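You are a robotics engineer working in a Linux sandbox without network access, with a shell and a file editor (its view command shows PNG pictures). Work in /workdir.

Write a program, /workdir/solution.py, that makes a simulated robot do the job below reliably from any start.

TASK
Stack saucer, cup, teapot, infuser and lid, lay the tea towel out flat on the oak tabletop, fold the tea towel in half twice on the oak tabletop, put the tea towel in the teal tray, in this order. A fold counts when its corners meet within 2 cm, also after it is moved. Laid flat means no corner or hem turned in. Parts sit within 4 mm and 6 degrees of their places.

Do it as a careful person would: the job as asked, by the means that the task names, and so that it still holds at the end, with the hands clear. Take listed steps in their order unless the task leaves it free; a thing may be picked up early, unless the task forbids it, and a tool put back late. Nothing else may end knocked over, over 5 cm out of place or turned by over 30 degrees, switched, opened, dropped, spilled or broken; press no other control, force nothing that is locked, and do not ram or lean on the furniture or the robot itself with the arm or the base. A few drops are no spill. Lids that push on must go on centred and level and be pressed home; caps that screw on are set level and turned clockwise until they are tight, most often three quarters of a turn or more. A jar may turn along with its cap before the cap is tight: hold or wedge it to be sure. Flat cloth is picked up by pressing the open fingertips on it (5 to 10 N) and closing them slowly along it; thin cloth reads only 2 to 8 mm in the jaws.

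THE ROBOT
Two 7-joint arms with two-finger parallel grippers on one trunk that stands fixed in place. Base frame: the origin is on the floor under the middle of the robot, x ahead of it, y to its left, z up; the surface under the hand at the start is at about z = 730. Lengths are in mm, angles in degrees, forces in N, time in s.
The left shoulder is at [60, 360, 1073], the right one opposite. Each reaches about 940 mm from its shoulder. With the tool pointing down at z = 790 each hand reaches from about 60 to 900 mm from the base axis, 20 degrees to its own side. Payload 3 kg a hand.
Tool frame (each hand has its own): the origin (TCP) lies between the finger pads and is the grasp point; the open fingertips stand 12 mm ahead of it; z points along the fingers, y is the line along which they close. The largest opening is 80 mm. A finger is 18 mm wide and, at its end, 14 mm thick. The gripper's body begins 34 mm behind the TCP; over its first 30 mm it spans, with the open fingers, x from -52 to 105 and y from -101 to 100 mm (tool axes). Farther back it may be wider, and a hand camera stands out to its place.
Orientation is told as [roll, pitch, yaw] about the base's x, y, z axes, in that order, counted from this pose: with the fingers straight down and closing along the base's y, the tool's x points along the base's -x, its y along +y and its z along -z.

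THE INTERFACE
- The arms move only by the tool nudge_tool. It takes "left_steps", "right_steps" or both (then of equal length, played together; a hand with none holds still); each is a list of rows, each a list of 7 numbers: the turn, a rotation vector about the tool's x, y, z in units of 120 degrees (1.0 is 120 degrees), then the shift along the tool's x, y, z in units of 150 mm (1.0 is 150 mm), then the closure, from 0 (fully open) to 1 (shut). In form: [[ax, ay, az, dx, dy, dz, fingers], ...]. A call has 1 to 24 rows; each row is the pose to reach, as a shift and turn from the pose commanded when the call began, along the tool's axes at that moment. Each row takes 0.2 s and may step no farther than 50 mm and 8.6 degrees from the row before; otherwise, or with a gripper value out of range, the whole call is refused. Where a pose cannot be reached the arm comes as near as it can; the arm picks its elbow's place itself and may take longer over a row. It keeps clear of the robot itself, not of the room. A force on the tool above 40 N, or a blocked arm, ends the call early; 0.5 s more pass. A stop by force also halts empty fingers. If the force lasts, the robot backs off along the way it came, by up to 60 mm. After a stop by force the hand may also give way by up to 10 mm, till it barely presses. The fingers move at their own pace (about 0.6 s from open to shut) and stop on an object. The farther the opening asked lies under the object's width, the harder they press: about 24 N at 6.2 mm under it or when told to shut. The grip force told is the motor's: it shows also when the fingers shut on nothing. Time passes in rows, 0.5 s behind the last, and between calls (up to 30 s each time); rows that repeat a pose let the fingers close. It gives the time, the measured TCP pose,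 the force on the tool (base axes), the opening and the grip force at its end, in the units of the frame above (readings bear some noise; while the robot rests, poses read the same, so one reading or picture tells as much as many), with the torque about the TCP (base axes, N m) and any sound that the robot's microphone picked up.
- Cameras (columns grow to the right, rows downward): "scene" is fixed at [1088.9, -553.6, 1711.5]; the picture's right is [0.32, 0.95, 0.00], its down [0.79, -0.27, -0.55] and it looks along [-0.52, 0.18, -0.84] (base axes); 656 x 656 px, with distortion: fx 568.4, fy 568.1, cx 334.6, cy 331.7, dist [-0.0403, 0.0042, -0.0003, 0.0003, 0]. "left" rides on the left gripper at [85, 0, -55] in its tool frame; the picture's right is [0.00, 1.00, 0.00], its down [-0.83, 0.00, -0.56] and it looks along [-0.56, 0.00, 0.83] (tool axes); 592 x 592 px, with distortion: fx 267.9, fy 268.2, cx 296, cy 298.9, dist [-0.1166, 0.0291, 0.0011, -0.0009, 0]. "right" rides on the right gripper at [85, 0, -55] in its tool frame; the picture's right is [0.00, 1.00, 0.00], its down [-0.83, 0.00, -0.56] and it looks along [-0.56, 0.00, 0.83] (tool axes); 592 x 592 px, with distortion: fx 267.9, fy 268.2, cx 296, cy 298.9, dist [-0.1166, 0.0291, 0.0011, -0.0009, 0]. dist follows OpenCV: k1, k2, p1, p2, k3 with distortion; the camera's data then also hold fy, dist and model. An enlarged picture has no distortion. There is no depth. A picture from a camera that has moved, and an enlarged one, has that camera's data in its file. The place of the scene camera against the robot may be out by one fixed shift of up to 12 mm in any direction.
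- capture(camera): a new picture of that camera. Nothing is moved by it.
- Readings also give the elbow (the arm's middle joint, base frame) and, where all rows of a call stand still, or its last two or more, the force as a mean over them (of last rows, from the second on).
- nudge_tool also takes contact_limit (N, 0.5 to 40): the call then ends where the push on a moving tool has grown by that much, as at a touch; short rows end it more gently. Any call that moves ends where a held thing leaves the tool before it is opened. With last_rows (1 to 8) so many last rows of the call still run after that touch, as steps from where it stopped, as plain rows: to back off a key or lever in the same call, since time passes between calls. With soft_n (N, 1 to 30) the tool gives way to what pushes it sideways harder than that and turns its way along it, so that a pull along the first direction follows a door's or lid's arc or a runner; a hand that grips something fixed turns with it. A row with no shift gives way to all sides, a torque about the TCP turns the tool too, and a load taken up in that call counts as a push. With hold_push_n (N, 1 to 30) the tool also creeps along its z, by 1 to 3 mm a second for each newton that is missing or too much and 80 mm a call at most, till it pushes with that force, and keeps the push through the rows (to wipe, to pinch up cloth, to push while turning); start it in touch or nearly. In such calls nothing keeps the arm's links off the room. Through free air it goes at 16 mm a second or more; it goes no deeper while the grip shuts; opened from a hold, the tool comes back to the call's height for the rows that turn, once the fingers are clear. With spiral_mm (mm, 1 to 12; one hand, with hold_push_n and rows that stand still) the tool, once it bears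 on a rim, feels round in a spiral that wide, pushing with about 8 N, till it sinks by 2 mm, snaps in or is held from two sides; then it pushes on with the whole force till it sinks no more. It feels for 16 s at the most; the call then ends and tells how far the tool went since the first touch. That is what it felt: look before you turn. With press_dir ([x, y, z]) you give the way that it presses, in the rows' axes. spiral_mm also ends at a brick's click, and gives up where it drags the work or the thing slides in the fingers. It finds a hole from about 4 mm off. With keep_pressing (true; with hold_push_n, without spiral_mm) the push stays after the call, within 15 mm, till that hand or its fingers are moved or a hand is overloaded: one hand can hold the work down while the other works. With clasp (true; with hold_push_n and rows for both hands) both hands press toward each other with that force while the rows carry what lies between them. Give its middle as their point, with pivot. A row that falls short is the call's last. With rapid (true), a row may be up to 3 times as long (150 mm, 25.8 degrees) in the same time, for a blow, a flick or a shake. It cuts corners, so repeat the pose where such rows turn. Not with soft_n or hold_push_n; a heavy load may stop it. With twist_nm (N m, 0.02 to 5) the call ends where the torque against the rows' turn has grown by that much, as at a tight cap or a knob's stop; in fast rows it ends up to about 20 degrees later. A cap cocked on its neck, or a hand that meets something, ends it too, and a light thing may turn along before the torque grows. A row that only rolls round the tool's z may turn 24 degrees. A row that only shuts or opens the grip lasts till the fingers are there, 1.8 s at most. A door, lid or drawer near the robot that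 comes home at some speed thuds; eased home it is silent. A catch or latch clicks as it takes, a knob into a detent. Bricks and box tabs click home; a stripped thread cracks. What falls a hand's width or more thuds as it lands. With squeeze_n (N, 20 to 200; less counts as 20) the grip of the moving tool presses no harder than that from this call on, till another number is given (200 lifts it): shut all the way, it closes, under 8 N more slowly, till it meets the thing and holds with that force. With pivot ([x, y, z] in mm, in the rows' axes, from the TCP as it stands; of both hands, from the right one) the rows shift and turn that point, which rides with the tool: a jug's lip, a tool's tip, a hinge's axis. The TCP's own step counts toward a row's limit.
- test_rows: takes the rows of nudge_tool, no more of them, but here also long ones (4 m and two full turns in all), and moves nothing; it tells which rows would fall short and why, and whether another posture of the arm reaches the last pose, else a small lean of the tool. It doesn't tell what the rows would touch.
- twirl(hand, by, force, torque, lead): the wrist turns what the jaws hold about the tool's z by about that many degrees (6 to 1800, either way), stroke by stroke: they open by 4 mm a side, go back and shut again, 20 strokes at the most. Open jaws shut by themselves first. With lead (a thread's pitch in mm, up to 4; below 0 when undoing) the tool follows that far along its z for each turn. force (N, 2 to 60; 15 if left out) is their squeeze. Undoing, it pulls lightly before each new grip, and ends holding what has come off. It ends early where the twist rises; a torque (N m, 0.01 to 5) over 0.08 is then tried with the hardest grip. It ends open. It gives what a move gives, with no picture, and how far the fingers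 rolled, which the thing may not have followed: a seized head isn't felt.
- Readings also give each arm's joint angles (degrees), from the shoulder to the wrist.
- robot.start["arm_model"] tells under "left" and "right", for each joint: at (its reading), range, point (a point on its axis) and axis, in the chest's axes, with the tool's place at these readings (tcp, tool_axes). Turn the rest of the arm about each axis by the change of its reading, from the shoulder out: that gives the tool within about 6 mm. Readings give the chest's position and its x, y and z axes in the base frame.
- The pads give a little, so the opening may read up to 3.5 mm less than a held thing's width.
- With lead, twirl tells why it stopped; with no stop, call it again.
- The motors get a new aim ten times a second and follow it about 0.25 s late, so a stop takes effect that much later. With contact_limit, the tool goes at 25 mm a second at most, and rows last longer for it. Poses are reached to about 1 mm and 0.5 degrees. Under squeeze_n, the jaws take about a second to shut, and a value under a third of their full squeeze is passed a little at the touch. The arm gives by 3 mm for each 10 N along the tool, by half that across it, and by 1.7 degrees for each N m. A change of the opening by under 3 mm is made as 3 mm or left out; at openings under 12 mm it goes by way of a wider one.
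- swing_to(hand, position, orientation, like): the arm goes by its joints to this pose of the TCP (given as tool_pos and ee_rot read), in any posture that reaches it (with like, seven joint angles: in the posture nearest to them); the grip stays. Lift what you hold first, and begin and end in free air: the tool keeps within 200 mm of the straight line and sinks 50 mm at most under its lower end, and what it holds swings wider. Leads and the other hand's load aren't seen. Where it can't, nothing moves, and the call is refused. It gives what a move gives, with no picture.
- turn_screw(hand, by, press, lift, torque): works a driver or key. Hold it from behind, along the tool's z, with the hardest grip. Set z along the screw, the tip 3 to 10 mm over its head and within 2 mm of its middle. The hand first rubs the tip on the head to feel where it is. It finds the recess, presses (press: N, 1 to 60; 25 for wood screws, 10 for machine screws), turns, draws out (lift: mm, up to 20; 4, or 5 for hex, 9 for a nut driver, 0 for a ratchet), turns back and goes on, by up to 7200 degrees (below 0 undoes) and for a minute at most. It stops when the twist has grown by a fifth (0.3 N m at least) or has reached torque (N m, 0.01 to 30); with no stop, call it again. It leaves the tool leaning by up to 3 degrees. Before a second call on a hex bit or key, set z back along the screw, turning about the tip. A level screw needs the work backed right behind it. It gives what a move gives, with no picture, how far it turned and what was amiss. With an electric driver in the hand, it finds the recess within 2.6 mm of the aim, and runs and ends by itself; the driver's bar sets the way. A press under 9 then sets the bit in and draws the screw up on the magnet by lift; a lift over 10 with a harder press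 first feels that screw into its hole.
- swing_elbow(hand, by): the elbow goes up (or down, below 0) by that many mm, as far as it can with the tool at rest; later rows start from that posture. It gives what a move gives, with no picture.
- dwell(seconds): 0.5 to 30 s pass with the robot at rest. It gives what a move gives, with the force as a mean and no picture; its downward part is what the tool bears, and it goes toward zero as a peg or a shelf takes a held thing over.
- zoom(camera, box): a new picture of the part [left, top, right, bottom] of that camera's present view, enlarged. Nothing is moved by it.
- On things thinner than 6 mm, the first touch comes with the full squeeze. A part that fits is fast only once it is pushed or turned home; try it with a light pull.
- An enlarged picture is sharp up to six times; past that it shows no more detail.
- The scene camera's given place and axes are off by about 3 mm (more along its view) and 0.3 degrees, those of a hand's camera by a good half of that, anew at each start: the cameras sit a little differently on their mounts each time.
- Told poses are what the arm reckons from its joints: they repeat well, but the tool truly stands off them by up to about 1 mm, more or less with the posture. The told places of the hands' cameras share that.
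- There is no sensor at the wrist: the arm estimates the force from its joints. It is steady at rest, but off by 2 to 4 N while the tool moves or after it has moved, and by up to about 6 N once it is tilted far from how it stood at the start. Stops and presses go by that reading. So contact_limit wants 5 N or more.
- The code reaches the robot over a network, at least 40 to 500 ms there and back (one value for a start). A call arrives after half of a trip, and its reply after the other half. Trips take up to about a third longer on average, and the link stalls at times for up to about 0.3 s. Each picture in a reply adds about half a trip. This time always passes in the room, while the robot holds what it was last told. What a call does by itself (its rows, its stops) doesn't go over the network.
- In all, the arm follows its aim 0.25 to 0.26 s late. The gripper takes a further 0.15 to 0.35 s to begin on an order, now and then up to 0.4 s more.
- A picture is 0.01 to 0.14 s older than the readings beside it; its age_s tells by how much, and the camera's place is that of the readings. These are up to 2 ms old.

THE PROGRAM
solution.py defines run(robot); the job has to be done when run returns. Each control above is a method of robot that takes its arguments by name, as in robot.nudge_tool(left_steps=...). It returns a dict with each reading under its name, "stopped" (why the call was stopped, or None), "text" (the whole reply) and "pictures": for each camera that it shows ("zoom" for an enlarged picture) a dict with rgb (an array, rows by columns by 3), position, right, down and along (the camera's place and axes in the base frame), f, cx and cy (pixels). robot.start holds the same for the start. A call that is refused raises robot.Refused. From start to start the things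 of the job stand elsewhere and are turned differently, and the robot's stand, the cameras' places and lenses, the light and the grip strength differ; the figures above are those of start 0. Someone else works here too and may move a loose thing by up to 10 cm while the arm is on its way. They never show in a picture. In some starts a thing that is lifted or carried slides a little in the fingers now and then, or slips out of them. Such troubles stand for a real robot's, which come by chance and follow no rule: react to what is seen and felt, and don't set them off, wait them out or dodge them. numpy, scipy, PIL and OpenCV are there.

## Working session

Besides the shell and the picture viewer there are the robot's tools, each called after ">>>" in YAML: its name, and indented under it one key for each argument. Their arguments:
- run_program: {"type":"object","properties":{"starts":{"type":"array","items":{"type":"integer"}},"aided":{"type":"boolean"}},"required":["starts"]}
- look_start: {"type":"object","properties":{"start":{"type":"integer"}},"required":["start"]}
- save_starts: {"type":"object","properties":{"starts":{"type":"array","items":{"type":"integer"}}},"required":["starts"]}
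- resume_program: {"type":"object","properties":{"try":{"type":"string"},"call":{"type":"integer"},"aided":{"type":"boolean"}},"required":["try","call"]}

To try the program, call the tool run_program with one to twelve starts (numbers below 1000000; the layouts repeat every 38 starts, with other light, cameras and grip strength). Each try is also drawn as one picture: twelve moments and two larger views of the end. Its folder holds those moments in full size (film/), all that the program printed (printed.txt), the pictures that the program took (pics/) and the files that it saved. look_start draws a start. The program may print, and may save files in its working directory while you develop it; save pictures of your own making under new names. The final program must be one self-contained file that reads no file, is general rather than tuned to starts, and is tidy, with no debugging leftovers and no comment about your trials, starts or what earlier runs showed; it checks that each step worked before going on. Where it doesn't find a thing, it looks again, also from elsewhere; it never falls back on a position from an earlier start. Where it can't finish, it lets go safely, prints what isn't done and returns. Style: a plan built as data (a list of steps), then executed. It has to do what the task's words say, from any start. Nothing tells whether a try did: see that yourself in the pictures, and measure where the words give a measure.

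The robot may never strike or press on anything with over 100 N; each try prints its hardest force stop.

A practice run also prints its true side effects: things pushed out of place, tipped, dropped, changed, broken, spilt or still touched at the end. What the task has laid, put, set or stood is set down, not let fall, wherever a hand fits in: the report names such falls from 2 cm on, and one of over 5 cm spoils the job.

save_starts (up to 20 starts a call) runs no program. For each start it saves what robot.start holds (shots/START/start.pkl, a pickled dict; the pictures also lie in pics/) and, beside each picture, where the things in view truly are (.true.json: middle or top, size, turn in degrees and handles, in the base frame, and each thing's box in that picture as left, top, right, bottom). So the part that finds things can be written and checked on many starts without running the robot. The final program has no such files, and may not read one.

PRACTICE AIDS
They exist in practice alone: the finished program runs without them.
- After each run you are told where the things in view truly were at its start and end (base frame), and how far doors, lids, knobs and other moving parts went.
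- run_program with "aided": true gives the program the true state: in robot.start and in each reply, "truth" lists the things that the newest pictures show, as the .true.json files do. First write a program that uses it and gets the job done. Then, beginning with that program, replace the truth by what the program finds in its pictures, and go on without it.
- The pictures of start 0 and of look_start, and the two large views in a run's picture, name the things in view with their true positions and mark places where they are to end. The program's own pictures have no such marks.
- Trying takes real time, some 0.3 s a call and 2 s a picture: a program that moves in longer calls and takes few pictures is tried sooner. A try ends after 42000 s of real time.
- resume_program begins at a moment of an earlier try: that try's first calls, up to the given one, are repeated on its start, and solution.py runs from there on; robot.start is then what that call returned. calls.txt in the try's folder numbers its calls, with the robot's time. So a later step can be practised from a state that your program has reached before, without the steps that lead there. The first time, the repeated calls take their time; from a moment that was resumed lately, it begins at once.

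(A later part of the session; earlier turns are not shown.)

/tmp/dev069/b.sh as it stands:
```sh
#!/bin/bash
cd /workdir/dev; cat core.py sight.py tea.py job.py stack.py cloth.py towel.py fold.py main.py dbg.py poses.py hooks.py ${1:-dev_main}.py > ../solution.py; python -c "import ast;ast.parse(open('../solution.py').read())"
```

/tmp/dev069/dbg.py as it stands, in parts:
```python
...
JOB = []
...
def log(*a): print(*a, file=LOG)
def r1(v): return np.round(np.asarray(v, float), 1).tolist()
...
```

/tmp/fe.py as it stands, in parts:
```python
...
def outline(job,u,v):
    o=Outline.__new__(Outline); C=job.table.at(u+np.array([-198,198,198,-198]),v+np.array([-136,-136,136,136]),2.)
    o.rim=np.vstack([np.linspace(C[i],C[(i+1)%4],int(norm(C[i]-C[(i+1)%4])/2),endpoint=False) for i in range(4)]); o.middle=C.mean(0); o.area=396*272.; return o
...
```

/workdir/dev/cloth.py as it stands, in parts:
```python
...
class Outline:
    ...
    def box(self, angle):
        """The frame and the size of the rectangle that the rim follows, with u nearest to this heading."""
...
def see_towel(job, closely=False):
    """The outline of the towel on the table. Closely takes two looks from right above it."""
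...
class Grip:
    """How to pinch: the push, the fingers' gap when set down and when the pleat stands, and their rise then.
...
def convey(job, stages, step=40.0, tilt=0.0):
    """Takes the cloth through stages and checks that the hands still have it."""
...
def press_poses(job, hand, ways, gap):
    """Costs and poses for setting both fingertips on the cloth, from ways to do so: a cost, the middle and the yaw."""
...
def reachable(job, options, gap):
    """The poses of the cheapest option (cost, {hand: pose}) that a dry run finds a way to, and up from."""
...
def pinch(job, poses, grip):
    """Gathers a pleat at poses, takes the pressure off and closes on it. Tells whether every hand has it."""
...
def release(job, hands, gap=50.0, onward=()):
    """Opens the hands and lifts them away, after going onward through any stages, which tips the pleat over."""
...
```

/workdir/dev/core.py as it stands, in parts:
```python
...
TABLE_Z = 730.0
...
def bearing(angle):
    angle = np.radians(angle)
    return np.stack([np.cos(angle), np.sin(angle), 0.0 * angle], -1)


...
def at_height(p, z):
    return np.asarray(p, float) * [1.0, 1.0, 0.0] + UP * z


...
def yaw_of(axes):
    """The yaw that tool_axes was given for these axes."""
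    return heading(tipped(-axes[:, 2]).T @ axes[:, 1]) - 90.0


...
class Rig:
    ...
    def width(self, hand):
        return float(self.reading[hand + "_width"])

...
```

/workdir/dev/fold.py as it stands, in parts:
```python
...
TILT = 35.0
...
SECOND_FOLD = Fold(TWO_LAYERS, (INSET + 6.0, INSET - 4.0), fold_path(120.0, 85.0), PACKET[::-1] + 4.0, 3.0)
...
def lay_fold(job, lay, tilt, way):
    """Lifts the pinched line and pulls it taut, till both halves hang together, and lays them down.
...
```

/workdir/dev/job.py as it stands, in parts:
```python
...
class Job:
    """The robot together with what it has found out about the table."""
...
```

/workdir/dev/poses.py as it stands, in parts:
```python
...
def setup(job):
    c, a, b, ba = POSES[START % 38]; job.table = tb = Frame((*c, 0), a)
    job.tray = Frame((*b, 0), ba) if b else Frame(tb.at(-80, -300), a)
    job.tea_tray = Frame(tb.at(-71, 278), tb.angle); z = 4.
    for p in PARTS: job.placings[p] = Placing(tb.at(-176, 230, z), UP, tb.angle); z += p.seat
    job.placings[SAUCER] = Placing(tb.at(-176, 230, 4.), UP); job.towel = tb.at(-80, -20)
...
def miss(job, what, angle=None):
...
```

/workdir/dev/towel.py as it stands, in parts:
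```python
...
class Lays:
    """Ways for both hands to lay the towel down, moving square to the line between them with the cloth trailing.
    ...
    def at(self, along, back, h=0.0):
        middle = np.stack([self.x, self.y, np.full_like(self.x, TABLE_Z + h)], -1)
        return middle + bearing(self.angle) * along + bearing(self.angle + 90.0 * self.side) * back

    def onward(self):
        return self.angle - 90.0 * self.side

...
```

```bash
cd /workdir; cat dev/cloth.py
```

```text
# ---------------------------------------------------------------- seeing the towel

TOWEL = np.array([392.0, 270.0])


def yellowness(view):
    red, yellow, _ = np.moveaxis(view.tones, -1, 0)
    return (ramp(yellow - red, 0.28, 0.62) * ramp(red, -0.2, -0.05)).astype(np.float32)


def outer_contour(mask):
    """The columns and rows round a mask's largest patch."""
    return max(cv2.findContours(mask.astype(np.uint8), cv2.RETR_EXTERNAL, cv2.CHAIN_APPROX_NONE)[0], key=len)[:, 0]


@dataclass
class Tip:
    """A pointed place of the outline, with ways to pinch it (a cost, the middle and the tool's yaw).

    free is its distance from the nearest notch, where another flap may begin to cover it.
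    """
    point: np.ndarray
    angle: float
    pinches: list
    free: float = np.inf


class Outline:
    """The towel as it shows from above: its area, its middle, and points 2 mm apart round its rim."""
    CELL = 1.5

    def __init__(self, views, table):
        points = table.grid(TABLE_HALF[0] + 45.0, TABLE_HALF[1], self.CELL, 2.0)[:-int(45.0 / self.CELL)]
        cover, count = pooled(views, [yellowness(view) for view in views], points)
        labels, number = ndimage.label(ndimage.binary_opening(ndimage.gaussian_filter(cover, 0.7) > 0.5))
        sizes = np.bincount(labels.ravel(), minlength=2)[1:] * self.CELL ** 2
        if sizes.max() < 1500.0:
            raise Failed("the towel was not seen")
        mask = ndimage.binary_fill_holes(labels == np.argmax(sizes) + 1)
        self.area, self.middle = mask.sum() * self.CELL ** 2, points[mask].mean(0)
        columns, rows = outer_contour(mask).T
        rim = ndimage.gaussian_filter1d(points[rows, columns], 1.0, axis=0, mode="wrap")
        length = np.cumsum(norm(rim - np.roll(rim, 1, 0)))
        chosen = np.searchsorted(length, np.arange(0.0, length[-1], 2.0))
        self.rim, self.sure = rim[chosen], ndimage.binary_erosion(count > 0, iterations=3, border_value=1)[rows, columns][chosen]
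        if np.cross(self.rim, np.roll(self.rim, -1, 0))[:, 2].sum() < 0:
            self.rim, self.sure = self.rim[::-1], self.sure[::-1]
        self.rim += np.cross(unit(np.roll(self.rim, -2, 0) - np.roll(self.rim, 2, 0)), UP) * self.CELL / 2

    def angles(self, reach):
        """The inner angle at each point of the rim, between chords over so many points, and the way that halves it."""
        ahead, behind = (unit(np.roll(self.rim, way * reach, 0) - self.rim) for way in (-1, 1))
        return (heading(behind) - heading(ahead)) % 360.0, unit(ahead + behind)

    def tips(self):
        rim, count, (angle, halving), (bend, _) = self.rim, len(self.rim), self.angles(18), self.angles(9)
        sharpest = (angle == ndimage.minimum_filter1d(angle, 31, mode="wrap")) & (angle < 140.0)
        notches = rim[(bend == ndimage.maximum_filter1d(bend, 21, mode="wrap")) & (bend > 205.0)]
        tips = []
        for i in np.flatnonzero(sharpest & ndimage.minimum_filter1d(self.sure, 31, mode="wrap")):
            pinches = []
            for way in (1, -1):
                near, middle, far, across = (rim[(i + way * k) % count] for k in (4, 15, 27, -15))
                inward = np.cross(UP, unit(far - near)) * way
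                point = middle + inward * min(12.0, norm(across - middle) / 2)
                pinches += [(abs(skew) / 4.0, point, heading(inward) + skew) for skew in (0.0, -20.0, 20.0)]
            pinches += [(cost, rim[i] + halving[i] * 34.0, heading(halving[i]) + skew) for cost, skew in ((12.0, 90.0), (18.0, 0.0))]
            tips.append(Tip(rim[i], angle[i], pinches, norm(notches - rim[i]).min(initial=np.inf)))
        return tips

    def box(self, angle):
        """The frame and the size of the rectangle that the rim follows, with u nearest to this heading."""
        centre, _, turned = cv2.minAreaRect(self.rim[:, :2].astype(np.float32))
        frame = Frame((*centre, 0.0), angle + wrap(turned - angle, 90.0))
        for _ in range(3):
            local = frame.local(self.rim)[:, :2]
            half, sides, slopes = np.abs(local).max(0), np.zeros((2, 2)), []
            for axis, sign in product((0, 1), (-1, 1)):
                on = (local[:, axis] * sign > half[axis] / 2) & (np.abs(local[:, 1 - axis]) < 0.7 * half[1 - axis])
                along, out = local[on, 1 - axis], local[on, axis]
                if on.sum() < 10:
                    return frame, 2 * half
                sides[axis, (sign + 1) // 2] = np.median(out)
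                slopes.append((np.polyfit(along, out, 1)[0] * (1 if axis else -1), half[1 - axis] ** 2))
            slope = np.average(np.array(slopes)[:, 0], weights=np.array(slopes)[:, 1])
            frame = Frame(frame.at(*sides.mean(1)), frame.angle + np.degrees(np.arctan(slope)))
        return frame, sides[:, 1] - sides[:, 0]

    def edges_across(self, frame, u, band=25.0):
        """Where the rim lies on both sides of a frame's u axis, near this place along it."""
        local = frame.local(self.rim)
        near = local[np.abs(local[:, 0] - u) < band, 1]
        if not (np.any(near < 0) and np.any(near > 0)):
            raise Failed("the towel has lost its shape")
        return np.array([np.median(near[near < 0]), np.median(near[near > 0])])

    def dents(self, frame, size):
        """How far the rim stays from each corner of a rectangle, and its deepest dent anywhere."""
        corners = frame.at(size[0] / 2 * np.array([-1, -1, 1, 1]), size[1] / 2 * np.array([-1, 1, -1, 1]), 2.0)
        return norm(self.rim - corners[:, None]).min(1), -frame.outside(size / 2, self.rim).min()

    def bluntness(self, frame, size):
        """How far the rim stays from the point where its two straight runs would meet, at each corner."""
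        local, gaps = frame.local(self.rim)[:, :2], []
        for signs in product((-1, 1), repeat=2):
            inside = size / 2 - local * signs
            runs = [inside[(inside[:, axis] < 25.0) & (np.abs(inside[:, 1 - axis] - 42.0) < 17.0), axis] for axis in (0, 1)]
            gaps.append(norm(inside - [np.median(run) for run in runs]).min() if all(map(len, runs)) else np.inf)
        return np.array(gaps)


def see_towel(job, closely=False):
    """The outline of the towel on the table. Closely takes two looks from right above it."""
    views = []
    for place in (job.towel, job.table.at(-120.0, -150.0), job.table.at(-120.0, 120.0), job.table.at(100.0, 0.0)):
        if closely and not views:
            hand = job.hover(place, 360.0)
            views.append(job.capture(hand))
            job.turn_half_round(hand)
            views.append(job.capture(hand))
        else:
            views.append(job.look(place, 430.0))
        try:
            outline = Outline(views, job.table)
        except Failed:
            continue
        job.towel = outline.middle
        note('towel', outline)
        if outline.sure.mean() > 0.97 or len(views) > 3:
            return outline
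    raise Lost("the towel was not found")


def scene_width(job, frame):
    """How wide the scene camera shows the towel across a frame's u axis, near its centre, where no arm hides it."""
    view, points = job.capture("scene"), frame.grid(30.0, 220.0, 5.0, 2.0)
    cover, seen = view.sample(yellowness(view), points)
    for hand in HANDS:
        offsets = posed_balls(hand, *job.rig.aim[hand]) - points[..., None, :]
        seen &= np.all(norm(np.cross(offsets, unit(view.origin - points)[..., None, :])) > BALLS + 15.0, -1)
    hidden = ~seen & (np.abs(frame.local(points)[..., 1]) < TOWEL[1] / 2)
    note('hidden', hidden.mean())
    return 5.0 * np.median(np.sum((cover > 0.5) & seen | hidden, 1))


def lower_tips(view, guess):
    """Rays to the lowest places of the hanging towel's outline in a picture, with the outline's angle at each.

    Cloth seen edge-on is pale, so the outline takes in whatever is faintly yellow and joins the plainly yellow part.
    """
    across = np.cross(unit(at_height(guess - view.origin, 0.0)), UP)
    points = guess + np.arange(-200.0, 200.0)[:, None] * across + np.arange(-150.0, 310.0)[:, None, None] * UP
    tones, seen = view.sample(view.tones, points)
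    red, yellow, _ = np.moveaxis(tones, -1, 0)
    labels = ndimage.label(seen & (yellow - red > 0.45) & (red > -0.1))[0]
    plain = np.isin(labels, np.flatnonzero(np.bincount(labels.ravel())[1:] > 300) + 1)
    if not plain.any():
        raise Failed("the hanging towel was not seen")
    tint, away = yellow - 0.7 * np.abs(red), ndimage.distance_transform_edt(~plain)
    faint = seen & (away < 55.0) & (tint > np.median(tint[(away > 25.0) & (away < 90.0)]) + 0.1)
    tips = []
    for mask in (plain, faint | plain):
        labels = ndimage.label(mask, np.ones((3, 3)))[0]
        rim = outer_contour(labels == np.argmax(np.bincount(labels[plain])))
        before, after = (unit(np.roll(rim, way * 14, 0) - rim) for way in (1, -1))
        angle = np.degrees(np.arccos(np.clip(np.sum(before * after, -1), -1.0, 1.0)))
        height = rim[:, 1] + angle / 8.0
        lowest = (height == ndimage.minimum_filter1d(height, 41, mode="wrap")) & (height < height.min() + 70.0)
        tips += [(unit(points[rim[i, 1], rim[i, 0]] - view.origin), angle[i])
                 for i in sorted(np.flatnonzero(lowest), key=height.take)[:3]]
    return tips


def lowest_point(views, guess):
    """The lowest place of the hanging towel on which the views agree, and whether it is plainly a corner."""
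    sightings, options = [[(view.origin, *tip) for tip in lower_tips(view, guess)] for view in views], []
    for some in [sightings, *combinations(sightings, 2)]:
        for origins, rays, angles in (zip(*tips) for tips in product(*some)):
            off_ray = [np.eye(3) - np.outer(ray, ray) for ray in rays]
            point = np.linalg.solve(sum(off_ray), sum(x @ origin for x, origin in zip(off_ray, origins)))
            apart = max(norm(x @ (point - origin)) for x, origin in zip(off_ray, origins))
            doubt = 8.0 * apart if some is sightings else 24.0 * apart + 60.0
            cost = point[2] + doubt + max(angles) / 4.0 + IMPOSSIBLE * (norm(point - guess) > 330.0)
            options.append((cost, point, doubt < 100.0 and max(angles) < 130.0))
    return min(options, key=lambda option: option[0])[1:]


# ---------------------------------------------------------------- handling cloth

@dataclass
class Grip:
    """How to pinch: the push, the fingers' gap when set down and when the pleat stands, and their rise then.

    They close through the gaps in shut only till they bear on the pleat, since a hard squeeze makes layers slide on
    each other. A pleat that reads thinner than least has not taken every layer.
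    """
    push: float
    gap: float
    narrow: float
    rise: float
    shut: tuple
    least: float = 0.6


NIP = Grip(9.0, 42.0, 14.0, 3.0, (0.0,))
WIDE_NIP = Grip(9.0, 56.0, 16.0, 3.0, (0.0,))
ONE_LAYER = Grip(9.0, 50.0, 18.0, 3.5, (3.3,))
TWO_LAYERS = Grip(16.0, 54.0, 20.0, 2.0, (1.5,), 2.9)
SCOOP = Grip(9.0, 60.0, 22.0, 3.0, (12.0, 8.6, 5.3, 2.0), 2.9)


def clear_of_trays(job, points):
    return np.minimum(job.tray.outside(TRAY_HALF, points), job.tea_tray.outside(TEA_TRAY_HALF, points))


def clear_of_china(job, points, radius=0.0):
    """How far points, or level discs round them, are from the tea things with their handles."""
    room = np.inf
    for part, placing in job.placings.items():
        reach = max([part.radius] + [r for r, _ in part.limbs]) / 2 + part.radius / 2
        beside = norm((points - placing.foot)[..., :2]) - reach - radius
        room = np.minimum(room, np.maximum(beside, points[..., 2] - placing.foot[2] - part.height))
    return room


def arm_room(job, hand, p, axes):
    """How far a whole arm stays above the trays and off the tea things."""
    undersides = posed_balls(hand, p, axes) - UP * BALLS[:, None]
    return min(clear_of_china(job, undersides, BALLS).min(), undersides[:, 2].min() - TABLE_Z - TRAY_RIM)


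def asides(stage, tilt):
    """How two hands that are close lean their tools toward each other, which keeps the arms apart.

    Hands that stand back to back, with their cameras outward, need little of that. A tilt turns both tools about the
    line from the left hand to the right one, as far as the table leaves room.
    """
    if len(stage) == 1:
        return dict.fromkeys(stage, 0.0)
    line = at_height(stage["right"][0] - stage["left"][0], 0.0)
    inward = {"left": unit(line), "right": -unit(line)}
    backs = sum(ramp(np.sum(bearing(stage[hand][1]) * inward[hand], -1), 0.8, 0.95) for hand in HANDS)
    lean = 0.36 * ramp(304.0 - 62.0 * backs - norm(line), 0.0, 55.0)
    slope = np.tan(np.radians(tilt * ramp(stage["left"][0][..., 2] - TABLE_Z, -5.0, 60.0)))
    return {hand: inward[hand] * lean[..., None] + np.cross(UP, unit(line)) * slope[..., None] for hand in HANDS}


def poses_of(stage, tilt=0.0):
    return {hand: (stage[hand][0], leant_for_reach(hand, *stage[hand], aside)) for hand, aside in asides(stage, tilt).items()}


def stage_of(poses):
    return {hand: (p, yaw_of(axes)) for hand, (p, axes) in poses.items()}


def headroom(job, p, pointing, yaw):
    """How far the lower corners of the gripper's body stay above the table and off the trays."""
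    camera, across = tool_sides(pointing, yaw)
    corners = np.array([p - 34.0 * pointing + x * camera + y * across for x, y, z in HAND_BODY if z == -34.0])
    heights = corners[..., 2] - TABLE_Z
    return np.min([np.maximum(frame.outside(half, corners), heights - top) for frame, half, top in (
        (job.table, TABLE_HALF, 0.0), (job.tray, TRAY_HALF, TRAY_RIM + 6.0), (job.tea_tray, TEA_TRAY_HALF, TEA_TRAY_RIM + 6.0))], (0, 1))


def stage_cost(job, stage, upright=30.0, tilt=0.0):
    """The cost of hands at places, given as {hand: (positions, yaws)} for any number of candidates at once."""
    cost, arms = 0.0, []
    for hand, aside in asides(stage, tilt).items():
        p, yaw = stage[hand]
        pointing, reached = pointing_for_reach(hand, p, aside)
        arms.append(arm_balls(hand, p, pointing, yaw))
        cost = cost + upright * (1.0 - np.sum(pointing * unit(aside - UP), -1)) + ~reached * IMPOSSIBLE
        cost = cost + lacking(160.0 - np.abs(wrist_roll(hand, p, yaw)), 25.0, 4.0) + column_cost(arms[-1])
        room = clear_of_china(job, arms[-1][..., :6, :] - UP * 35.0, 45.0).min(-1)
        cost = cost + lacking(room, 35.0, 4.0) + lacking(room, 20.0, 1.0)
        cost = cost + lacking(headroom(job, p, pointing, yaw), 11.0, 0.3) + lacking(wrist_bend(hand, arms[-1]), -4.0, 2.5)
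        for frame, half, rim in ((job.tray, TRAY_HALF, TRAY_RIM), (job.tea_tray, TEA_TRAY_HALF, TEA_TRAY_RIM)):
            cost = cost + lacking(np.maximum(frame.outside(half, p), p[..., 2] - TABLE_Z - rim + 28.0), 55.0, 1.5)
        cost = cost + lacking(p[..., 0], 230.0) + lacking(-job.table.local(p)[..., 0], 125.0 - TABLE_HALF[0], 2.0)
    return cost + crowding(*arms, *(SHOULDER[other(hand)][None] for hand in stage if len(stage) == 1))


def candidate(index, shape, stage):
    """One candidate's stage out of a stage of many."""
    return {hand: (np.broadcast_to(p, (*shape, 3))[index], np.broadcast_to(yaw, shape)[index])
            for hand, (p, yaw) in stage.items()}


def legs_through(job, stages, tilt=0.0):
    """Legs through stages, with the tools leant for reach. Two hands turn round each other without parting.

    A tilt sets in on the way from the first stage to the second.
    """
    now, legs = stage_of(job.rig.aim), []
    for count, stage in enumerate(stages):
        rolls = {hand: [wrist_roll(hand, *now[hand]), wrist_roll(hand, *stage[hand])] for hand in stage}
        parts = max(max(abs(rolls[hand][1] - rolls[hand][0]) / 60.0, norm(p - now[hand][0]) / 170.0)
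                    for hand, (p, _) in stage.items())
        for share in np.linspace(0.0, 1.0, int(parts) + 2)[1:]:
            places = {hand: now[hand][0] + (p - now[hand][0]) * share for hand, (p, _) in stage.items()}
            if len(stage) == 2:
                spans = [at_height(x["left"][0] - x["right"][0], 0.0) for x in (now, stage)]
                angle = heading(spans[0]) + wrap(heading(spans[1]) - heading(spans[0])) * share
                half = bearing(angle) * np.interp(share, (0, 1), norm(spans)) / 2
                middle = (places["left"] + places["right"]) / 2
                places = {hand: at_height(middle + half * side, places[hand][2]) for hand, side in zip(HANDS, (1, -1))}
            legs.append(poses_of({hand: (p, np.interp(share, (0, 1), rolls[hand]) - wrist_roll(hand, p, 0.0))
                                  for hand, p in places.items()}, tilt * ramp(count + share, 1.0, 2.0)))
        now.update(stage)
    return legs


def choose(job, what, costs, legs_of):
    """The index of the cheapest candidate whose legs clear everything and pass a dry run, or nearly do."""
    order, posts, best = np.argsort(costs, axis=None), job.posts(), (IMPOSSIBLE, None)
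    job.rig.raise_elbows(*HANDS)
    for flat in order[RANKS[RANKS < len(order)]]:
        index = np.unravel_index(flat, costs.shape)
        if costs[index] < best[0]:
            legs = legs_of(index)
            rows = job.rig.samples(legs, 60.0, 30.0)[1:]
            room = min((job.clearance(p, axes, 20.0, posts) for row in rows for p, axes, _ in row.values()), default=np.inf)
            short = job.rig.shortfall(legs) if room > 8.0 else np.inf
            note('choose', what[:22], costs[index], room, short, [(hand[0], job.table.local(p).astype(int), int(wrap(yaw_of(y) - job.table.angle))) for hand, (p, y) in legs[-1].items()] if short < 45 else '')
            if short < 45.0 and costs[index] + 2.0 * short < best[0]:
                best = (costs[index] + 2.0 * short, index)
    if best[1] is None:
        raise Stuck("no way was found to " + what)
    return best[1]


def convey(job, stages, step=40.0, tilt=0.0):
    """Takes the cloth through stages and checks that the hands still have it."""
    arrived = job.rig.play(legs_through(job, stages, tilt), step=step, persist=4, slack=28.0)
    note('convey', 'towel')
    if not all(job.holds(hand) for stage in stages for hand in stage):
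        raise Failed("the towel slipped out of the fingers")
    if not arrived:
        raise Stuck("the hands did not get through with the towel")


def raised(job, hands, h):
    """The stage in which the hands have risen, if need be, to a height above the table."""
    return {hand: (at_height(p, max(p[2], TABLE_Z + h)), yaw) for hand, (p, yaw) in stage_of(job.rig.aim).items() if hand in hands}


def pressing_cost(job, hand, p, axes, gap, posts):
    """A cost for how badly a hand could press on the table in a pose."""
    cost = job.pose_cost(hand, p, axes, gap, posts) + chatter_cost(hand, p, axes[:, 2])
    return cost + lacking(wrist_bend(hand, posed_balls(hand, p, axes)), 3.0, 2.5) if cost < IMPOSSIBLE else cost


def press_poses(job, hand, ways, gap):
    """Costs and poses for setting both fingertips on the cloth, from ways to do so: a cost, the middle and the yaw."""
    posts, options = job.posts(), []
    for (extra, point, yaw), half_turn, lean in product(ways, (0.0, 180.0), np.arange(-40.0, 41.0, 10.0)):
        axes = tool_axes(yaw + half_turn, lean)
        p = at_height(point, TABLE_Z + 2.0 - TIP * axes[2, 2] + 9.0 * abs(axes[2, 0]))
        cost = extra + pressing_cost(job, hand, p, axes, gap, posts) + abs(lean) + lacking(30.0, abs(lean), 2.0)
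        if cost < IMPOSSIBLE:
            options.append((cost + job.turn_cost(hand, p, axes) / 4, {hand: (p, axes)}))
    return options


def press_pairs(job, ways, gap):
    """The same for both hands at once, from each hand's ways."""
    options = [press_poses(job, hand, ways[hand], gap) for hand in HANDS]
    if not all(options):
        return []
    left, right = (np.array([posed_balls(hand, *poses[hand]) for _, poses in some]) for hand, some in zip(HANDS, options))
    crowds = crowding(left[:, None], right) / 2
    return [(a[0] + b[0] + crowd, {**a[1], **b[1]})
            for (a, b), crowd in zip(product(*options), crowds.ravel()) if crowd < IMPOSSIBLE / 2]


def reachable(job, options, gap):
    """The poses of the cheapest option (cost, {hand: pose}) that a dry run finds a way to, and up from."""
    options = sorted((option for option in options if option[0] < IMPOSSIBLE), key=lambda option: option[0])
    for rank in RANKS[RANKS < len(options)]:
        poses = options[rank][1]
        job.park(*(hand for hand in HANDS if hand not in poses or rank > 2 or job.rig.twisted(hand)))
        lifted = poses_of({hand: (p + UP * 140.0, yaw_of(axes)) for hand, (p, axes) in poses.items()})
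        if job.rig.can(job.legs_to(above(poses, gap)) + [poses, lifted]):
            note('reach', rank, options[rank][0], [(hand[0], job.table.local(p)[:2], yaw_of(axes) - job.table.angle, np.degrees(np.arccos(-axes[2, 2] * 0.999999))) for hand, (p, axes) in poses.items()])
            return poses
    raise Stuck("the hands do not get to the towel")


def above(poses, gap):
    return {hand: (p + UP * 60.0, axes, gap) for hand, (p, axes) in poses.items()}


def press(job, poses, gap, force, narrow=None):
    """Presses the open fingertips on the cloth at poses ({hand: (position, axes)}) and may slowly change their gap."""
    rig, job.outline = job.rig, None
    job.go(above(poses, gap))
    rig.play([{hand: (p + UP * h,) for hand, (p, _) in poses.items()} for h in (16.0, 9.0, 5.0)], step=24.0)
    downs = {hand: -axes[2] for hand, (_, axes) in poses.items()}
    alike = np.ptp(list(downs.values()), axis=0).max() < 0.2
    for hands in [list(poses)] if alike else [[hand] for hand in poses]:
        down = [float(x) for x in unit(sum(downs[hand] for hand in hands))]
        for rest in (6, 2, 2):
            legs = [dict(dict.fromkeys(hands, ()), rows=rest)]
            if narrow:
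                legs.append(dict(dict.fromkeys(hands, (None, None, narrow)), rows=int(abs(gap - narrow) / 4.0)))
            rig.play(legs, persist=2, hold_push_n=force, press_dir=down)
            if "passed its limit" not in (rig.reading["stopped"] or ""):
                break
            rig.gap.update({hand: rig.width(hand) for hand in hands})


def pinch(job, poses, grip):
    """Gathers a pleat at poses, takes the pressure off and closes on it. Tells whether every hand has it."""
    rig = job.rig
    job.cornered -= set(poses)
    press(job, poses, grip.gap, grip.push, grip.narrow)
    note('gathered', 'towel')
    rig.settle(*poses)
    rises = {hand: grip.rise + 0.4 * np.clip(rig.force(hand)[2], 0.0, grip.push) for hand in poses}
    rig.play([dict({hand: (rig.aim[hand][0] + UP * rise,) for hand, rise in rises.items()}, rows=2)], persist=1)
    rig.settle(*poses)
    for gap in grip.shut:
        rig.play([dict(dict.fromkeys(poses, (None, None, gap)), rows=3 if gap == grip.shut[0] else 1), dict.fromkeys(poses, ())], persist=2)
        note('pinch', gap, [(rig.width(hand), rig.reading[hand + '_finger_force']) for hand in poses], 'towel')
        if all(rig.reading[hand + "_finger_force"] > 3.0 for hand in poses):
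            break
    return all(rig.width(hand) > grip.least for hand in poses)


def release(job, hands, gap=50.0, onward=()):
    """Opens the hands and lifts them away, after going onward through any stages, which tips the pleat over."""
    rig = job.rig
    if not hands:
        return
    job.cornered -= set(hands)
    rig.play([dict.fromkeys(hands, (None, None, gap))])
    legs = legs_through(job, onward) or [{hand: (rig.aim[hand][0] + UP * 8.0,) for hand in hands}]
    rig.play(legs + [{hand: (pose[0] + UP * 80.0,) for hand, pose in legs[-1].items()}], step=30.0, persist=2)


def stretch(job, longest):
    """Parts the hands slowly until the cloth between them is taut. Gives how far apart they then are."""
    rig = job.rig
    span = rig.aim["left"][0] - rig.aim["right"][0]
    outward = unit(span) * max(longest - norm(span), 6.0) / 2
    stage = {hand: (rig.aim[hand][0] + outward * side, yaw_of(rig.aim[hand][1])) for hand, side in zip(HANDS, (1, -1))}
    rig.play([poses_of(stage)], step=10.0, contact_limit=6.0)
    note('stretch', norm(rig.pose("left")[0] - rig.pose("right")[0]), 'towel')
    return norm(rig.pose("left")[0] - rig.pose("right")[0])
```

```bash
cd /workdir; cat dev/poses.py; cat dev/e40.py; cat /tmp/fl.sh /tmp/nt.sh /tmp/tl.sh; wc dev/{core,sight,tea,job,stack,cloth,towel,fold,main}.py
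```

```text
POSES = {0: ([561.0, -400.0], 0.0, [493.0, -701.0], -2.0), 1: ([711.0, -50.0], 0.0, [643.0, -353.0], -1.0), 2: ([644.0, 78.0], 45.0, [783.0, -198.0], 47.0), 3: ([611.0, -50.0], 0.0, [537.0, -345.0], -3.0), 4: ([611.0, -400.0], 0.0, [490.0, -695.0], -5.0), 5: ([611.0, -400.0], 0.0, [543.0, -700.0], 1.0), 6: ([611.0, -50.0], 0.0, [524.0, -345.0], 5.0), 7: ([661.0, 0.0], 0.0, [622.0, -304.0], -3.0), 8: ([561.0, -400.0], 0.0, [475.0, -712.0], 0.0), 9: ([680.0, 43.0], 45.0, [825.0, -234.0], 46.0), 10: ([644.0, 149.0], 45.0, [824.0, -87.0], 46.0), 11: ([711.0, -50.0], 0.0, [607.0, -350.0], 1.0), 12: ([680.0, 114.0], 45.0, [817.0, -166.0], 43.0), 13: ([680.0, 43.0], 45.0, [823.0, -226.0], 47.0), 14: ([680.0, 43.0], 45.0, [812.0, -248.0], 42.0), 15: ([611.0, -50.0], 0.0, [533.0, -353.0], -3.0), 16: ([611.0, -50.0], 0.0, [519.0, -351.0], 0.0), 17: ([661.0, 0.0], 0.0, [623.0, -301.0], -2.0), 18: ([680.0, 43.0], 45.0, [851.0, -217.0], 45.0), 19: ([611.0, -50.0], 0.0, [524.0, -347.0], -5.0), 20: ([680.0, 114.0], 45.0, [836.0, -144.0], 42.0), 21: ([611.0, -50.0], 0.0, [521.0, -358.0], -2.0), 22: ([680.0, 43.0], 45.0, [845.0, -197.0], 46.0), 23: ([680.0, 43.0], 45.0, [839.0, -238.0], 45.0), 24: ([680.0, 43.0], 45.0, [853.0, -209.0], 47.0), 25: ([611.0, -50.0], 0.0, [498.0, -354.0], -1.0), 26: ([511.0, -50.0], 0.0, [436.0, -351.0], 0.0), 27: ([511.0, -50.0], 0.0, [438.0, -351.0], 1.0), 28: ([661.0, 0.0], 0.0, [580.0, -306.0], -3.0), 29: ([644.0, 78.0], 45.0, [803.0, -178.0], 40.0), 30: ([680.0, 43.0], 45.0, [847.0, -207.0], 40.0), 31: ([680.0, 43.0], 45.0, [829.0, -221.0], 45.0), 32: ([511.0, -350.0], 0.0, [416.0, -652.0], 4.0), 33: ([661.0, 0.0], 0.0, [557.0, -295.0], -6.0), 34: ([644.0, 78.0], 45.0, [787.0, -205.0], 49.0), 35: ([611.0, -50.0], 0.0, [560.0, -340.0], -3.0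), 36: ([680.0, 43.0], 45.0, [845.0, -198.0], 46.0), 37: ([680.0, 43.0], 45.0, [828.0, -227.0], 40.0)}

def setup(job):
    c, a, b, ba = POSES[START % 38]; job.table = tb = Frame((*c, 0), a)
    job.tray = Frame((*b, 0), ba) if b else Frame(tb.at(-80, -300), a)
    job.tea_tray = Frame(tb.at(-71, 278), tb.angle); z = 4.
    for p in PARTS: job.placings[p] = Placing(tb.at(-176, 230, z), UP, tb.angle); z += p.seat
    job.placings[SAUCER] = Placing(tb.at(-176, 230, 4.), UP); job.towel = tb.at(-80, -20)
def true_outline(job):
    C = np.array(truth(job.rig, 'tea towel')['own_corners'], float); o = Outline.__new__(Outline)
    if np.cross(C[1] - C[0], C[2] - C[1])[2] < 0: C = C[::-1]
    o.rim = np.vstack([np.linspace(C[i], C[(i + 1) % 4], int(norm(C[i] - C[(i + 1) % 4]) / 2), endpoint=False) for i in range(4)]); o.middle = C.mean(0)
    return o
def miss(job, what, angle=None):
    C = np.array(truth(job.rig, 'tea towel')['own_corners'], float)
    if START >= 0 and 'scene' in job.rig.robot.start['pictures'] and 'Mock' not in str(type(job.rig.robot)):
        x, y = np.clip(View(job.rig.robot.start['pictures']['scene']).project(np.array(truth(job.rig, 'tea towel')['centre'], float)), 85, 570)
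        job.rig.call('zoom', camera='scene', box=[int(x - 80), int(y - 80), int(x + 80), int(y + 80)])
    if angle is None: angle = job.table.angle if job.crease is None else job.crease
    L = Frame(C.mean(0), angle).local(C); f = lambda v: str(np.round(v).astype(int).tolist()).replace(' ', '')
    D = [norm(C[i] - C[j]) for i, j in ((0, 3), (1, 2), (0, 1), (3, 2), (0, 2), (1, 3))]
    log('   > MISS', what, f(L), 'f1', f(D[:2]), 'max', int(max(D)), 'top', int(truth(job.rig, 'tea towel').get('top_z', 0) - 730), 'w', [job.rig.width(h) for h in HANDS if job.holds(h)], 't', job.rig.reading['time_s'])

def tilt_legs(legs, back, tilts):
    axis = np.cross(back, UP)
    return [{h: (p, turn(axis, t) @ a) for h, (p, a) in leg.items()} for leg, t in zip(legs, tilts)]
def land(job, lay, span, path, name, step=28.0, shot=False):
    rig = job.rig
    legs = [poses_of(s) for s in lay.stages(span, [(b, h) for b, h, t in path])]
    legs = tilt_legs(legs, bearing(lay.onward() + 180.0), [t for b, h, t in path])
    up = raised(job, HANDS, 155.0)
    rig.play(legs_through(job, [up]), step=30.0, persist=3)
    rig.play(legs_through(job, lay.stages(span, [path[0][:2]])), step=40.0, persist=3)
    room = min(job.clearance(p, a, 5.0, job.posts()) for leg in legs for p, a in leg.values())
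    if room < 4 or not rig.can(legs):
        log('   > SKIP', name, room); return
    rig.play(legs[:1] + [dict.fromkeys(HANDS, ())], persist=3)
    if shot: rig.capture('right'); miss(job, 'hang', lay.onward())
    rig.play(legs[1:], step=step, persist=4, slack=28.0)
    if shot: rig.capture('right')
    miss(job, name, lay.onward())
def run(robot):
    try:
        job = Job(robot); JOB.append(job); setup(job); rig = job.rig
        rig.gap = dict(left=1.5, right=1.5)
        span = norm(rig.aim['left'][0] - rig.aim['right'][0])
        lay = Lays(np.array(500.0), -40.0, -85.0, 1.0, 0.0, 180.0)
        base = [(235, 150), (215, 127), (130, 108), (54, 72), (0, 27)]
        def P(path, tilts): return [(b, h, t) for (b, h), t in zip(path, tilts)]
        land(job, lay, span, P(base, [0] * 5), 'base', shot=True)
        land(job, lay, span, P(base, [30, 30, 30, 30, 15]), 't30')
        land(job, lay, span, P(base, [45, 45, 45, 45, 15]), 't45', shot=True)
        land(job, lay, span, P(base, [60, 60, 60, 45, 15]), 't60')
        land(job, lay, span, P(base, [75, 75, 75, 45, 15]), 't75', shot=True)
        land(job, lay, span, P(base, [0, 0, 0, 45, 15]), 'late45')
        land(job, lay, span, P(base, [60, 60, 60, 0, 0]), 'early60')
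        land(job, lay, span, P(base, [0] * 5), 'base')
        land(job, lay, span, P([(235, 150), (215, 127), (160, 105), (120, 70), (80, 27), (0, 27)], [0] * 6), 'drag')
        land(job, lay, span, P([(235, 150), (215, 127), (160, 105), (120, 70), (80, 50), (20, 50), (0, 27)], [45, 45, 45, 45, 35, 35, 15]), 'dragt')
        land(job, lay, span, P([(235, 150), (215, 127), (0, 27)], [0] * 3), 'line')
        land(job, lay, span, P(base, [0] * 5), 'fast', step=48.0)
    except Exception:
        import traceback; log(traceback.format_exc())
#!/bin/bash
# fl.sh RUNNO : failures and finishes per start
for d in /workdir/runs/$1_start*; do echo "== ${d##*start}"; awk '/^#/{n=substr($1,2)+0} /FAILED|> DONE|Traceback|Error|CLOSE|passed its limit/{print n, $0}' $d/log.txt | sed -E 's/   > (FAILED )?//; s/lay the tea towel out flat/FLAT/; s/fold the tea towel in half/FOLD/; s/put the tea towel in the teal tray/TRAY/; s/#[0-9]+ nudge_tool (.).*limit at ([0-9]+) N.*/SPIKE \1 \2/; s/the towel/tw/; s/\.[0-9]+$//' | cut -c1-80 | paste -sd'|' ; done
#!/bin/bash
# nt.sh RUN from to : notes only, with call numbers
awk -v a=$2 -v b=$3 '/^#/{n=substr($1,2)+0} n>=a && n<=b && /^   >/{print n $0}' /workdir/runs/$1/log.txt | grep -v -E "> (convey|look|gathered|TRUE|STEP|MISS (hang|brush|down)|level|sight|measure)" | sed -E 's/   > / /; s/, /,/g; s/lay the tea towel out flat//; s/\.[0-9]+([],) ])/\1/g' | cut -c1-${4:-200}
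#!/bin/bash
# tl.sh RUN from to  : compact log lines between call numbers
awk -v a=$2 -v b=$3 '/^#/{n=substr($1,2)+0} n>=a && n<=b' /workdir/runs/$1/log.txt | sed -E 's/ real=[0-9]+//; s/stopped in row/row/; s/the force on the tool changed by as much as was asked.*/touch/; s/\(the readings are.*//; s/nudge_tool //; s/, /,/g; s/   > />/' | cut -c1-${4:-230}
   422   2585  19793 dev/core.py
   128    777   6159 dev/sight.py
   192   1330   9946 dev/tea.py
   223   1340  11325 dev/job.py
   261   1592  12415 dev/stack.py
   451   3079  24295 dev/cloth.py
   598   3940  30999 dev/towel.py
   243   1601  12613 dev/fold.py
    54    238   2015 dev/main.py
  2572  16482 129560 total
```

```bash
cd /workdir; cat > dev/e41.py <<'EOF'

def trial(job, gap, inset, narrow, push, shut, carry=True):
    job.outline = see_towel(job, closely=True)
    frame, size = job.outline.box(job.crease)
    job.crease = frame.angle
    g = Grip(push, gap, narrow, 3.0, shut, 2.9)
    miss(job, 'BEFORE %s size %s' % ((gap, inset, narrow, push), r1(size)))
    grip = frame.at(size[0] / 2 - inset, 0.0)
    poses = reachable(job, press_poses(job, 'right', [(0.0, grip, frame.angle + 90.0)], gap), gap)
    ok = pinch(job, poses, g)
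    miss(job, 'scoop')
    (hand, (p, axes)), = poses.items()
    if ok and carry and job.rig.width(hand) < 7.5:
        back = -bearing(frame.angle)
        st = [{hand: (at_height(p + back * b, TABLE_Z + h), yaw_of(axes))} for b, h in ((0, 42), (10, 120), (128, 125), (61, 100), (0, 55), (4, 28))]
        try: convey(job, st, step=20.0)
        except Failed as f: log('   > LOST', f)
        miss(job, 'in')
    release(job, [hand], 26.0)
def run(robot):
    try:
        job = Job(robot); JOB.append(job); setup(job); rig = job.rig
        rig.gap = dict(left=1.5, right=1.5)
        lay = Lays(np.array(500.0), -40.0, -85.0, 1.0, 0.0, 180.0)
        job.crease = float(lay.onward())
        lay_fold(job, lay, TILT, replace(SECOND_FOLD, pull=0.0))
        job.towel = lay.at(0.0, 55.0)
        S = (8.6, 5.3, 2.0)
        for v in [(46, 11, 18, 9), (40, 6, 16, 9), (36, 4, 14, 9), (46, 5, 16, 9), (46, 11, 18, 9), (40, 6, 16, 9), (36, 4, 14, 9), (46, 5, 16, 9), (46, 11, 18, 5), (40, 9, 12, 9)]:
            trial(job, *map(float, v), S)
        see_towel(job); miss(job, 'end')
    except Exception:
        import traceback; log(traceback.format_exc())
EOF
bash dev/b.sh e41; grep -n "class Lays" -A42 dev/towel.py
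```

```text
168:class Lays:
169-    """Ways for both hands to lay the towel down, moving square to the line between them with the cloth trailing.
170-
171-    Each has the middle between the hands at its end, the heading from the left hand to the right one, and each
172-    hand's yaw against that line.
173-    """
174-
175-    def __init__(self, *fields):
176-        self.fields = np.broadcast_arrays(*fields)
177-        self.x, self.y, self.angle, self.side, *self.grips = self.fields
178-
179-    def __getitem__(self, index):
180-        return Lays(*(field[index] for field in self.fields))
181-
182-    def at(self, along, back, h=0.0):
183-        middle = np.stack([self.x, self.y, np.full_like(self.x, TABLE_Z + h)], -1)
184-        return middle + bearing(self.angle) * along + bearing(self.angle + 90.0 * self.side) * back
185-
186-    def onward(self):
187-        return self.angle - 90.0 * self.side
188-
189-    def stages(self, span, path):
190-        return [{hand: (self.at(way * span / 2, back, h), self.angle + grip)
191-                 for hand, way, grip in zip(HANDS, (-1, 1), self.grips)} for back, h in path]
192-
193-
194-def lays_over(job, us, vs, angles, side):
195-    u, v, angle = (x.ravel() for x in np.meshgrid(us, vs, angles))
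196-    return Lays(*job.table.at(u, v).T[:2], job.table.angle + angle, side, 0.0, 0.0)
197-
198-
199-def best_lay(job, what, lays, costs, span, path, twisting=None):
200-    """Chooses among lays with their costs, and with yaws that twist the cloth little more than is asked by hand."""
201-    aim = job.rig.aim
202-    line = heading(aim["right"][0] - aim["left"][0])
203-    asked = [(twisting or {}).get(hand, 0.0) for hand in HANDS]
204-    reach = sum(lacking(spare_reach(hand, p), -60.0, 20.0)
205-                for stage in lays.stages(span, path[::3]) for hand, (p, _) in stage.items())
206-    best = np.argsort(costs + reach)[:120, None, None]
207-    twists = np.meshgrid(*[np.arange(-90.0, 91.0, 30.0)] * 2)
208-    lays = Lays(*lays[best].fields[:4], *(yaw_of(aim[hand][1]) - line + x + twist for hand, x, twist in zip(HANDS, asked, twists)))
209-    stages = lays.stages(span, path)
210-    costs = costs[best] + sum((twist / 20.0) ** 2 for twist in twists) + sum(stage_cost(job, x) for x in stages) / 3
```

>>> resume_program:
  try: "069_start577"
  call: 310
  aided: true

```text
start 577: the program ran to its end; ended at 939 s after 179 calls; force stops 0; side effects: ts towel on the floor; picture: runs/071_start577/film.png
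truly, at the start (base frame, mm): blue-rimmed saucer middle [485.0, 230.0, 741.0], turned -90.0 degrees; wide teacup middle [620.0, 230.0, 759.0], turned 90.0 degrees; little teapot middle [708.0, 306.0, 770.0], turned -90.0 degrees; tea infuser middle [555.0, 353.0, 758.0], turned -90.0 degrees; teapot lid middle [468.0, 353.0, 748.0], turned -90.0 degrees; tea towel middle [563.0, -14.0, 751.0], its own corners [[523.0, -12.0, 731.0], [498.0, -100.0, 731.0], [528.0, -78.0, 798.0], [597.0, 124.0, 731.0]], 25% lying open; oak tabletop top [661.0, 0.0, 730.0], turned -90.0 degrees; basket top [622.0, -304.0, 734.0], turned -93.0 degrees; teal tray middle [622.0, -304.0, 747.0], turned -93.0 degrees; wooden tea tray middle [590.0, 278.0, 737.0], turned -90.0 degrees
truly, at the end (base frame, mm): blue-rimmed saucer middle [485.0, 230.0, 741.0], turned -90.0 degrees; wide teacup middle [500.0, 231.0, 764.0], turned 0.0 degrees; little teapot middle [486.0, 230.0, 817.0], turned -180.0 degrees; tea infuser middle [485.0, 230.0, 837.0], turned -89.0 degrees; teapot lid middle [485.0, 230.0, 869.0], turned -90.0 degrees; tea towel middle [367.0, -11.0, 16.0], its own corners [[447.0, 29.0, 1.0], [369.0, 26.0, 1.0], [405.0, 40.0, 1.0], [449.0, 60.0, 1.0]], 24% lying open; oak tabletop top [661.0, 0.0, 730.0], turned -90.0 degrees; basket top [622.0, -304.0, 734.0], turned -93.0 degrees; wooden tea tray middle [590.0, 278.0, 737.0], turned -90.0 degrees
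```

```bash
cd /workdir; awk '/^#/{n=substr($1,2)+0} /^   >|Trace|Error/{print n $0}' runs/071_start577/log.txt | grep -v -E "> (convey|look|gathered|towel|reach)" | sed -E 's/   > / /; s/, /,/g; s/TRUE.*//' | cut -c1-190; tail -5 runs/071_start577/log.txt | cut -c1-200
```

```text
2 MISS down [[8,-2,1],[-2,-1,4],[-4,4,5],[-1,0,2]] f1 [9,5] max 13 top 31 w [3.8,4.6] t 589.6
2 tilt 35.00 (34.80 34.80)
13 
13 MISS BEFORE (46.0,11.0,18.0,9.0) size [144.5,201.4] [[8,-2,1],[-3,-1,4],[-4,4,5],[-2,0,2]] f1 [10,5] max 14 top 21 w [] t 609.0
21 pinch 8.60 ((8.70 0.30)) 
22 pinch 5.30 ((6.80 4.10)) 
22 MISS scoop [[8,-2,1],[-3,-1,4],[-5,4,4],[-1,-1,2]] f1 [9,4] max 14 top 33 w [6.8] t 630.1
24 MISS in [[22,17,11],[-24,-6,1],[-5,-4,1],[7,-7,1]] f1 [30,19] max 52 top 30 w [6.8] t 636.2
31 
31 MISS BEFORE (40.0,6.0,16.0,9.0) size [114.9,201.5] [[22,18,11],[-24,-6,1],[-5,-4,1],[7,-7,1]] f1 [30,19] max 52 top 29 w [] t 646.1
39 pinch 8.60 ((8.40 0.20)) 
41 pinch 5.30 ((4.60 25.00)) 
41 MISS scoop [[26,18,7],[-24,-6,2],[-7,-5,1],[5,-7,1]] f1 [33,17] max 55 top 31 w [4.6] t 665.7
43 MISS in [[19,1,1],[-11,0,5],[-7,1,3],[-2,-1,3]] f1 [21,5] max 30 top 48 w [4.6] t 671.8
50 
50 MISS BEFORE (36.0,4.0,14.0,9.0) size [140.2,198.1] [[20,1,1],[-10,0,6],[-7,1,5],[-2,-1,4]] f1 [22,3] max 30 top 22 w [] t 682.1
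61 pinch 8.60 ((8.70 0.70)) 
62 pinch 5.30 ((6.10 10.70)) 
62 MISS scoop [[10,-2,1],[-5,1,2],[-4,1,1],[0,-1,1]] f1 [10,1] max 15 top 33 w [6.1] t 707.0
64 MISS in [[25,2,1],[-26,1,1],[-7,0,1],[8,-3,1]] f1 [17,20] max 51 top 36 w [6.8] t 713.1
71 
71 MISS BEFORE (46.0,5.0,16.0,9.0) size [123.5,199.6] [[24,3,1],[-28,0,1],[-6,0,1],[9,-2,1]] f1 [16,22] max 52 top 25 w [] t 723.4
81 pinch 8.60 ((8.70 1.00)) 
82 pinch 5.30 ((6.10 11.80)) 
82 MISS scoop [[22,2,1],[-18,0,6],[-10,1,2],[6,-2,1]] f1 [16,8] max 39 top 33 w [6.1] t 747.8
84 MISS in [[22,0,1],[-27,2,6],[-11,1,1],[16,-2,1]] f1 [6,17] max 50 top 39 w [6.1] t 753.9
91 
91 MISS BEFORE (46.0,11.0,18.0,9.0) size [129.9,196.9] [[22,1,1],[-25,0,8],[-13,1,1],[16,-2,1]] f1 [6,14] max 47 top 27 w [] t 764.1
102 pinch 8.60 ((11.40 11.10)) 
102 MISS scoop [[21,0,1],[-20,1,7],[-14,2,1],[13,-3,1]] f1 [9,8] max 40 top 32 w [11.4] t 787.1
109 
109 MISS BEFORE (40.0,6.0,16.0,9.0) size [135.7,196.8] [[21,0,1],[-19,1,6],[-15,2,1],[13,-3,1]] f1 [9,6] max 40 top 22 w [] t 797.2
117 pinch 8.60 ((8.40 0.00)) 
119 pinch 5.30 ((4.90 24.70)) 
119 MISS scoop [[20,4,1],[-13,0,14],[-6,0,7],[0,-3,5]] f1 [22,10] max 36 top 32 w [4.9] t 817.7
121 MISS in [[28,0,1],[-22,-1,6],[-22,3,1],[17,-2,1]] f1 [11,6] max 50 top 33 w [4.6] t 823.8
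128 
128 MISS BEFORE (36.0,4.0,14.0,9.0) size [119.9,198.2] [[26,0,1],[-21,-1,4],[-21,3,1],[15,-2,1]] f1 [11,5] max 48 top 28 w [] t 834.0
138 pinch 8.60 ((8.00 0.50)) 
139 pinch 5.30 ((6.10 2.50)) 
140 pinch 2.00 ((4.90 11.80)) 
140 MISS scoop [[26,0,1],[-20,0,2],[-21,3,1],[14,-2,1]] f1 [12,4] max 48 top 23 w [4.9] t 864.7
142 MISS in [[40,50,1],[-30,-18,12],[-8,-14,1],[-2,-19,1]] f1 [81,25] max 98 top 42 w [4.9] t 871.0
149 
149 MISS BEFORE (46.0,5.0,16.0,9.0) size [119.6,157.5] [[54,37,1],[-35,-9,11],[-11,-11,1],[-8,-16,1]] f1 [82,26] max 100 top 44 w [] t 881.1
160 pinch 8.60 ((7.60 0.00)) 
161 pinch 5.30 ((5.30 0.10)) 
162 pinch 2.00 ((1.10 0.00)) 
162 MISS scoop [[31,50,1],[-18,-15,13],[-12,-15,1],[-1,-19,1]] f1 [77,14] max 82 top 21 w [1.1] t 911.7
179Traceback (most recent call last):
                  ~~~~~~~~~^^^^^^^^^^^^^^^^^^^
  File "solution.py", line 1359, in see_towel
    raise Lost("the towel was not found")
<run_path>.Lost: the towel was not found
```

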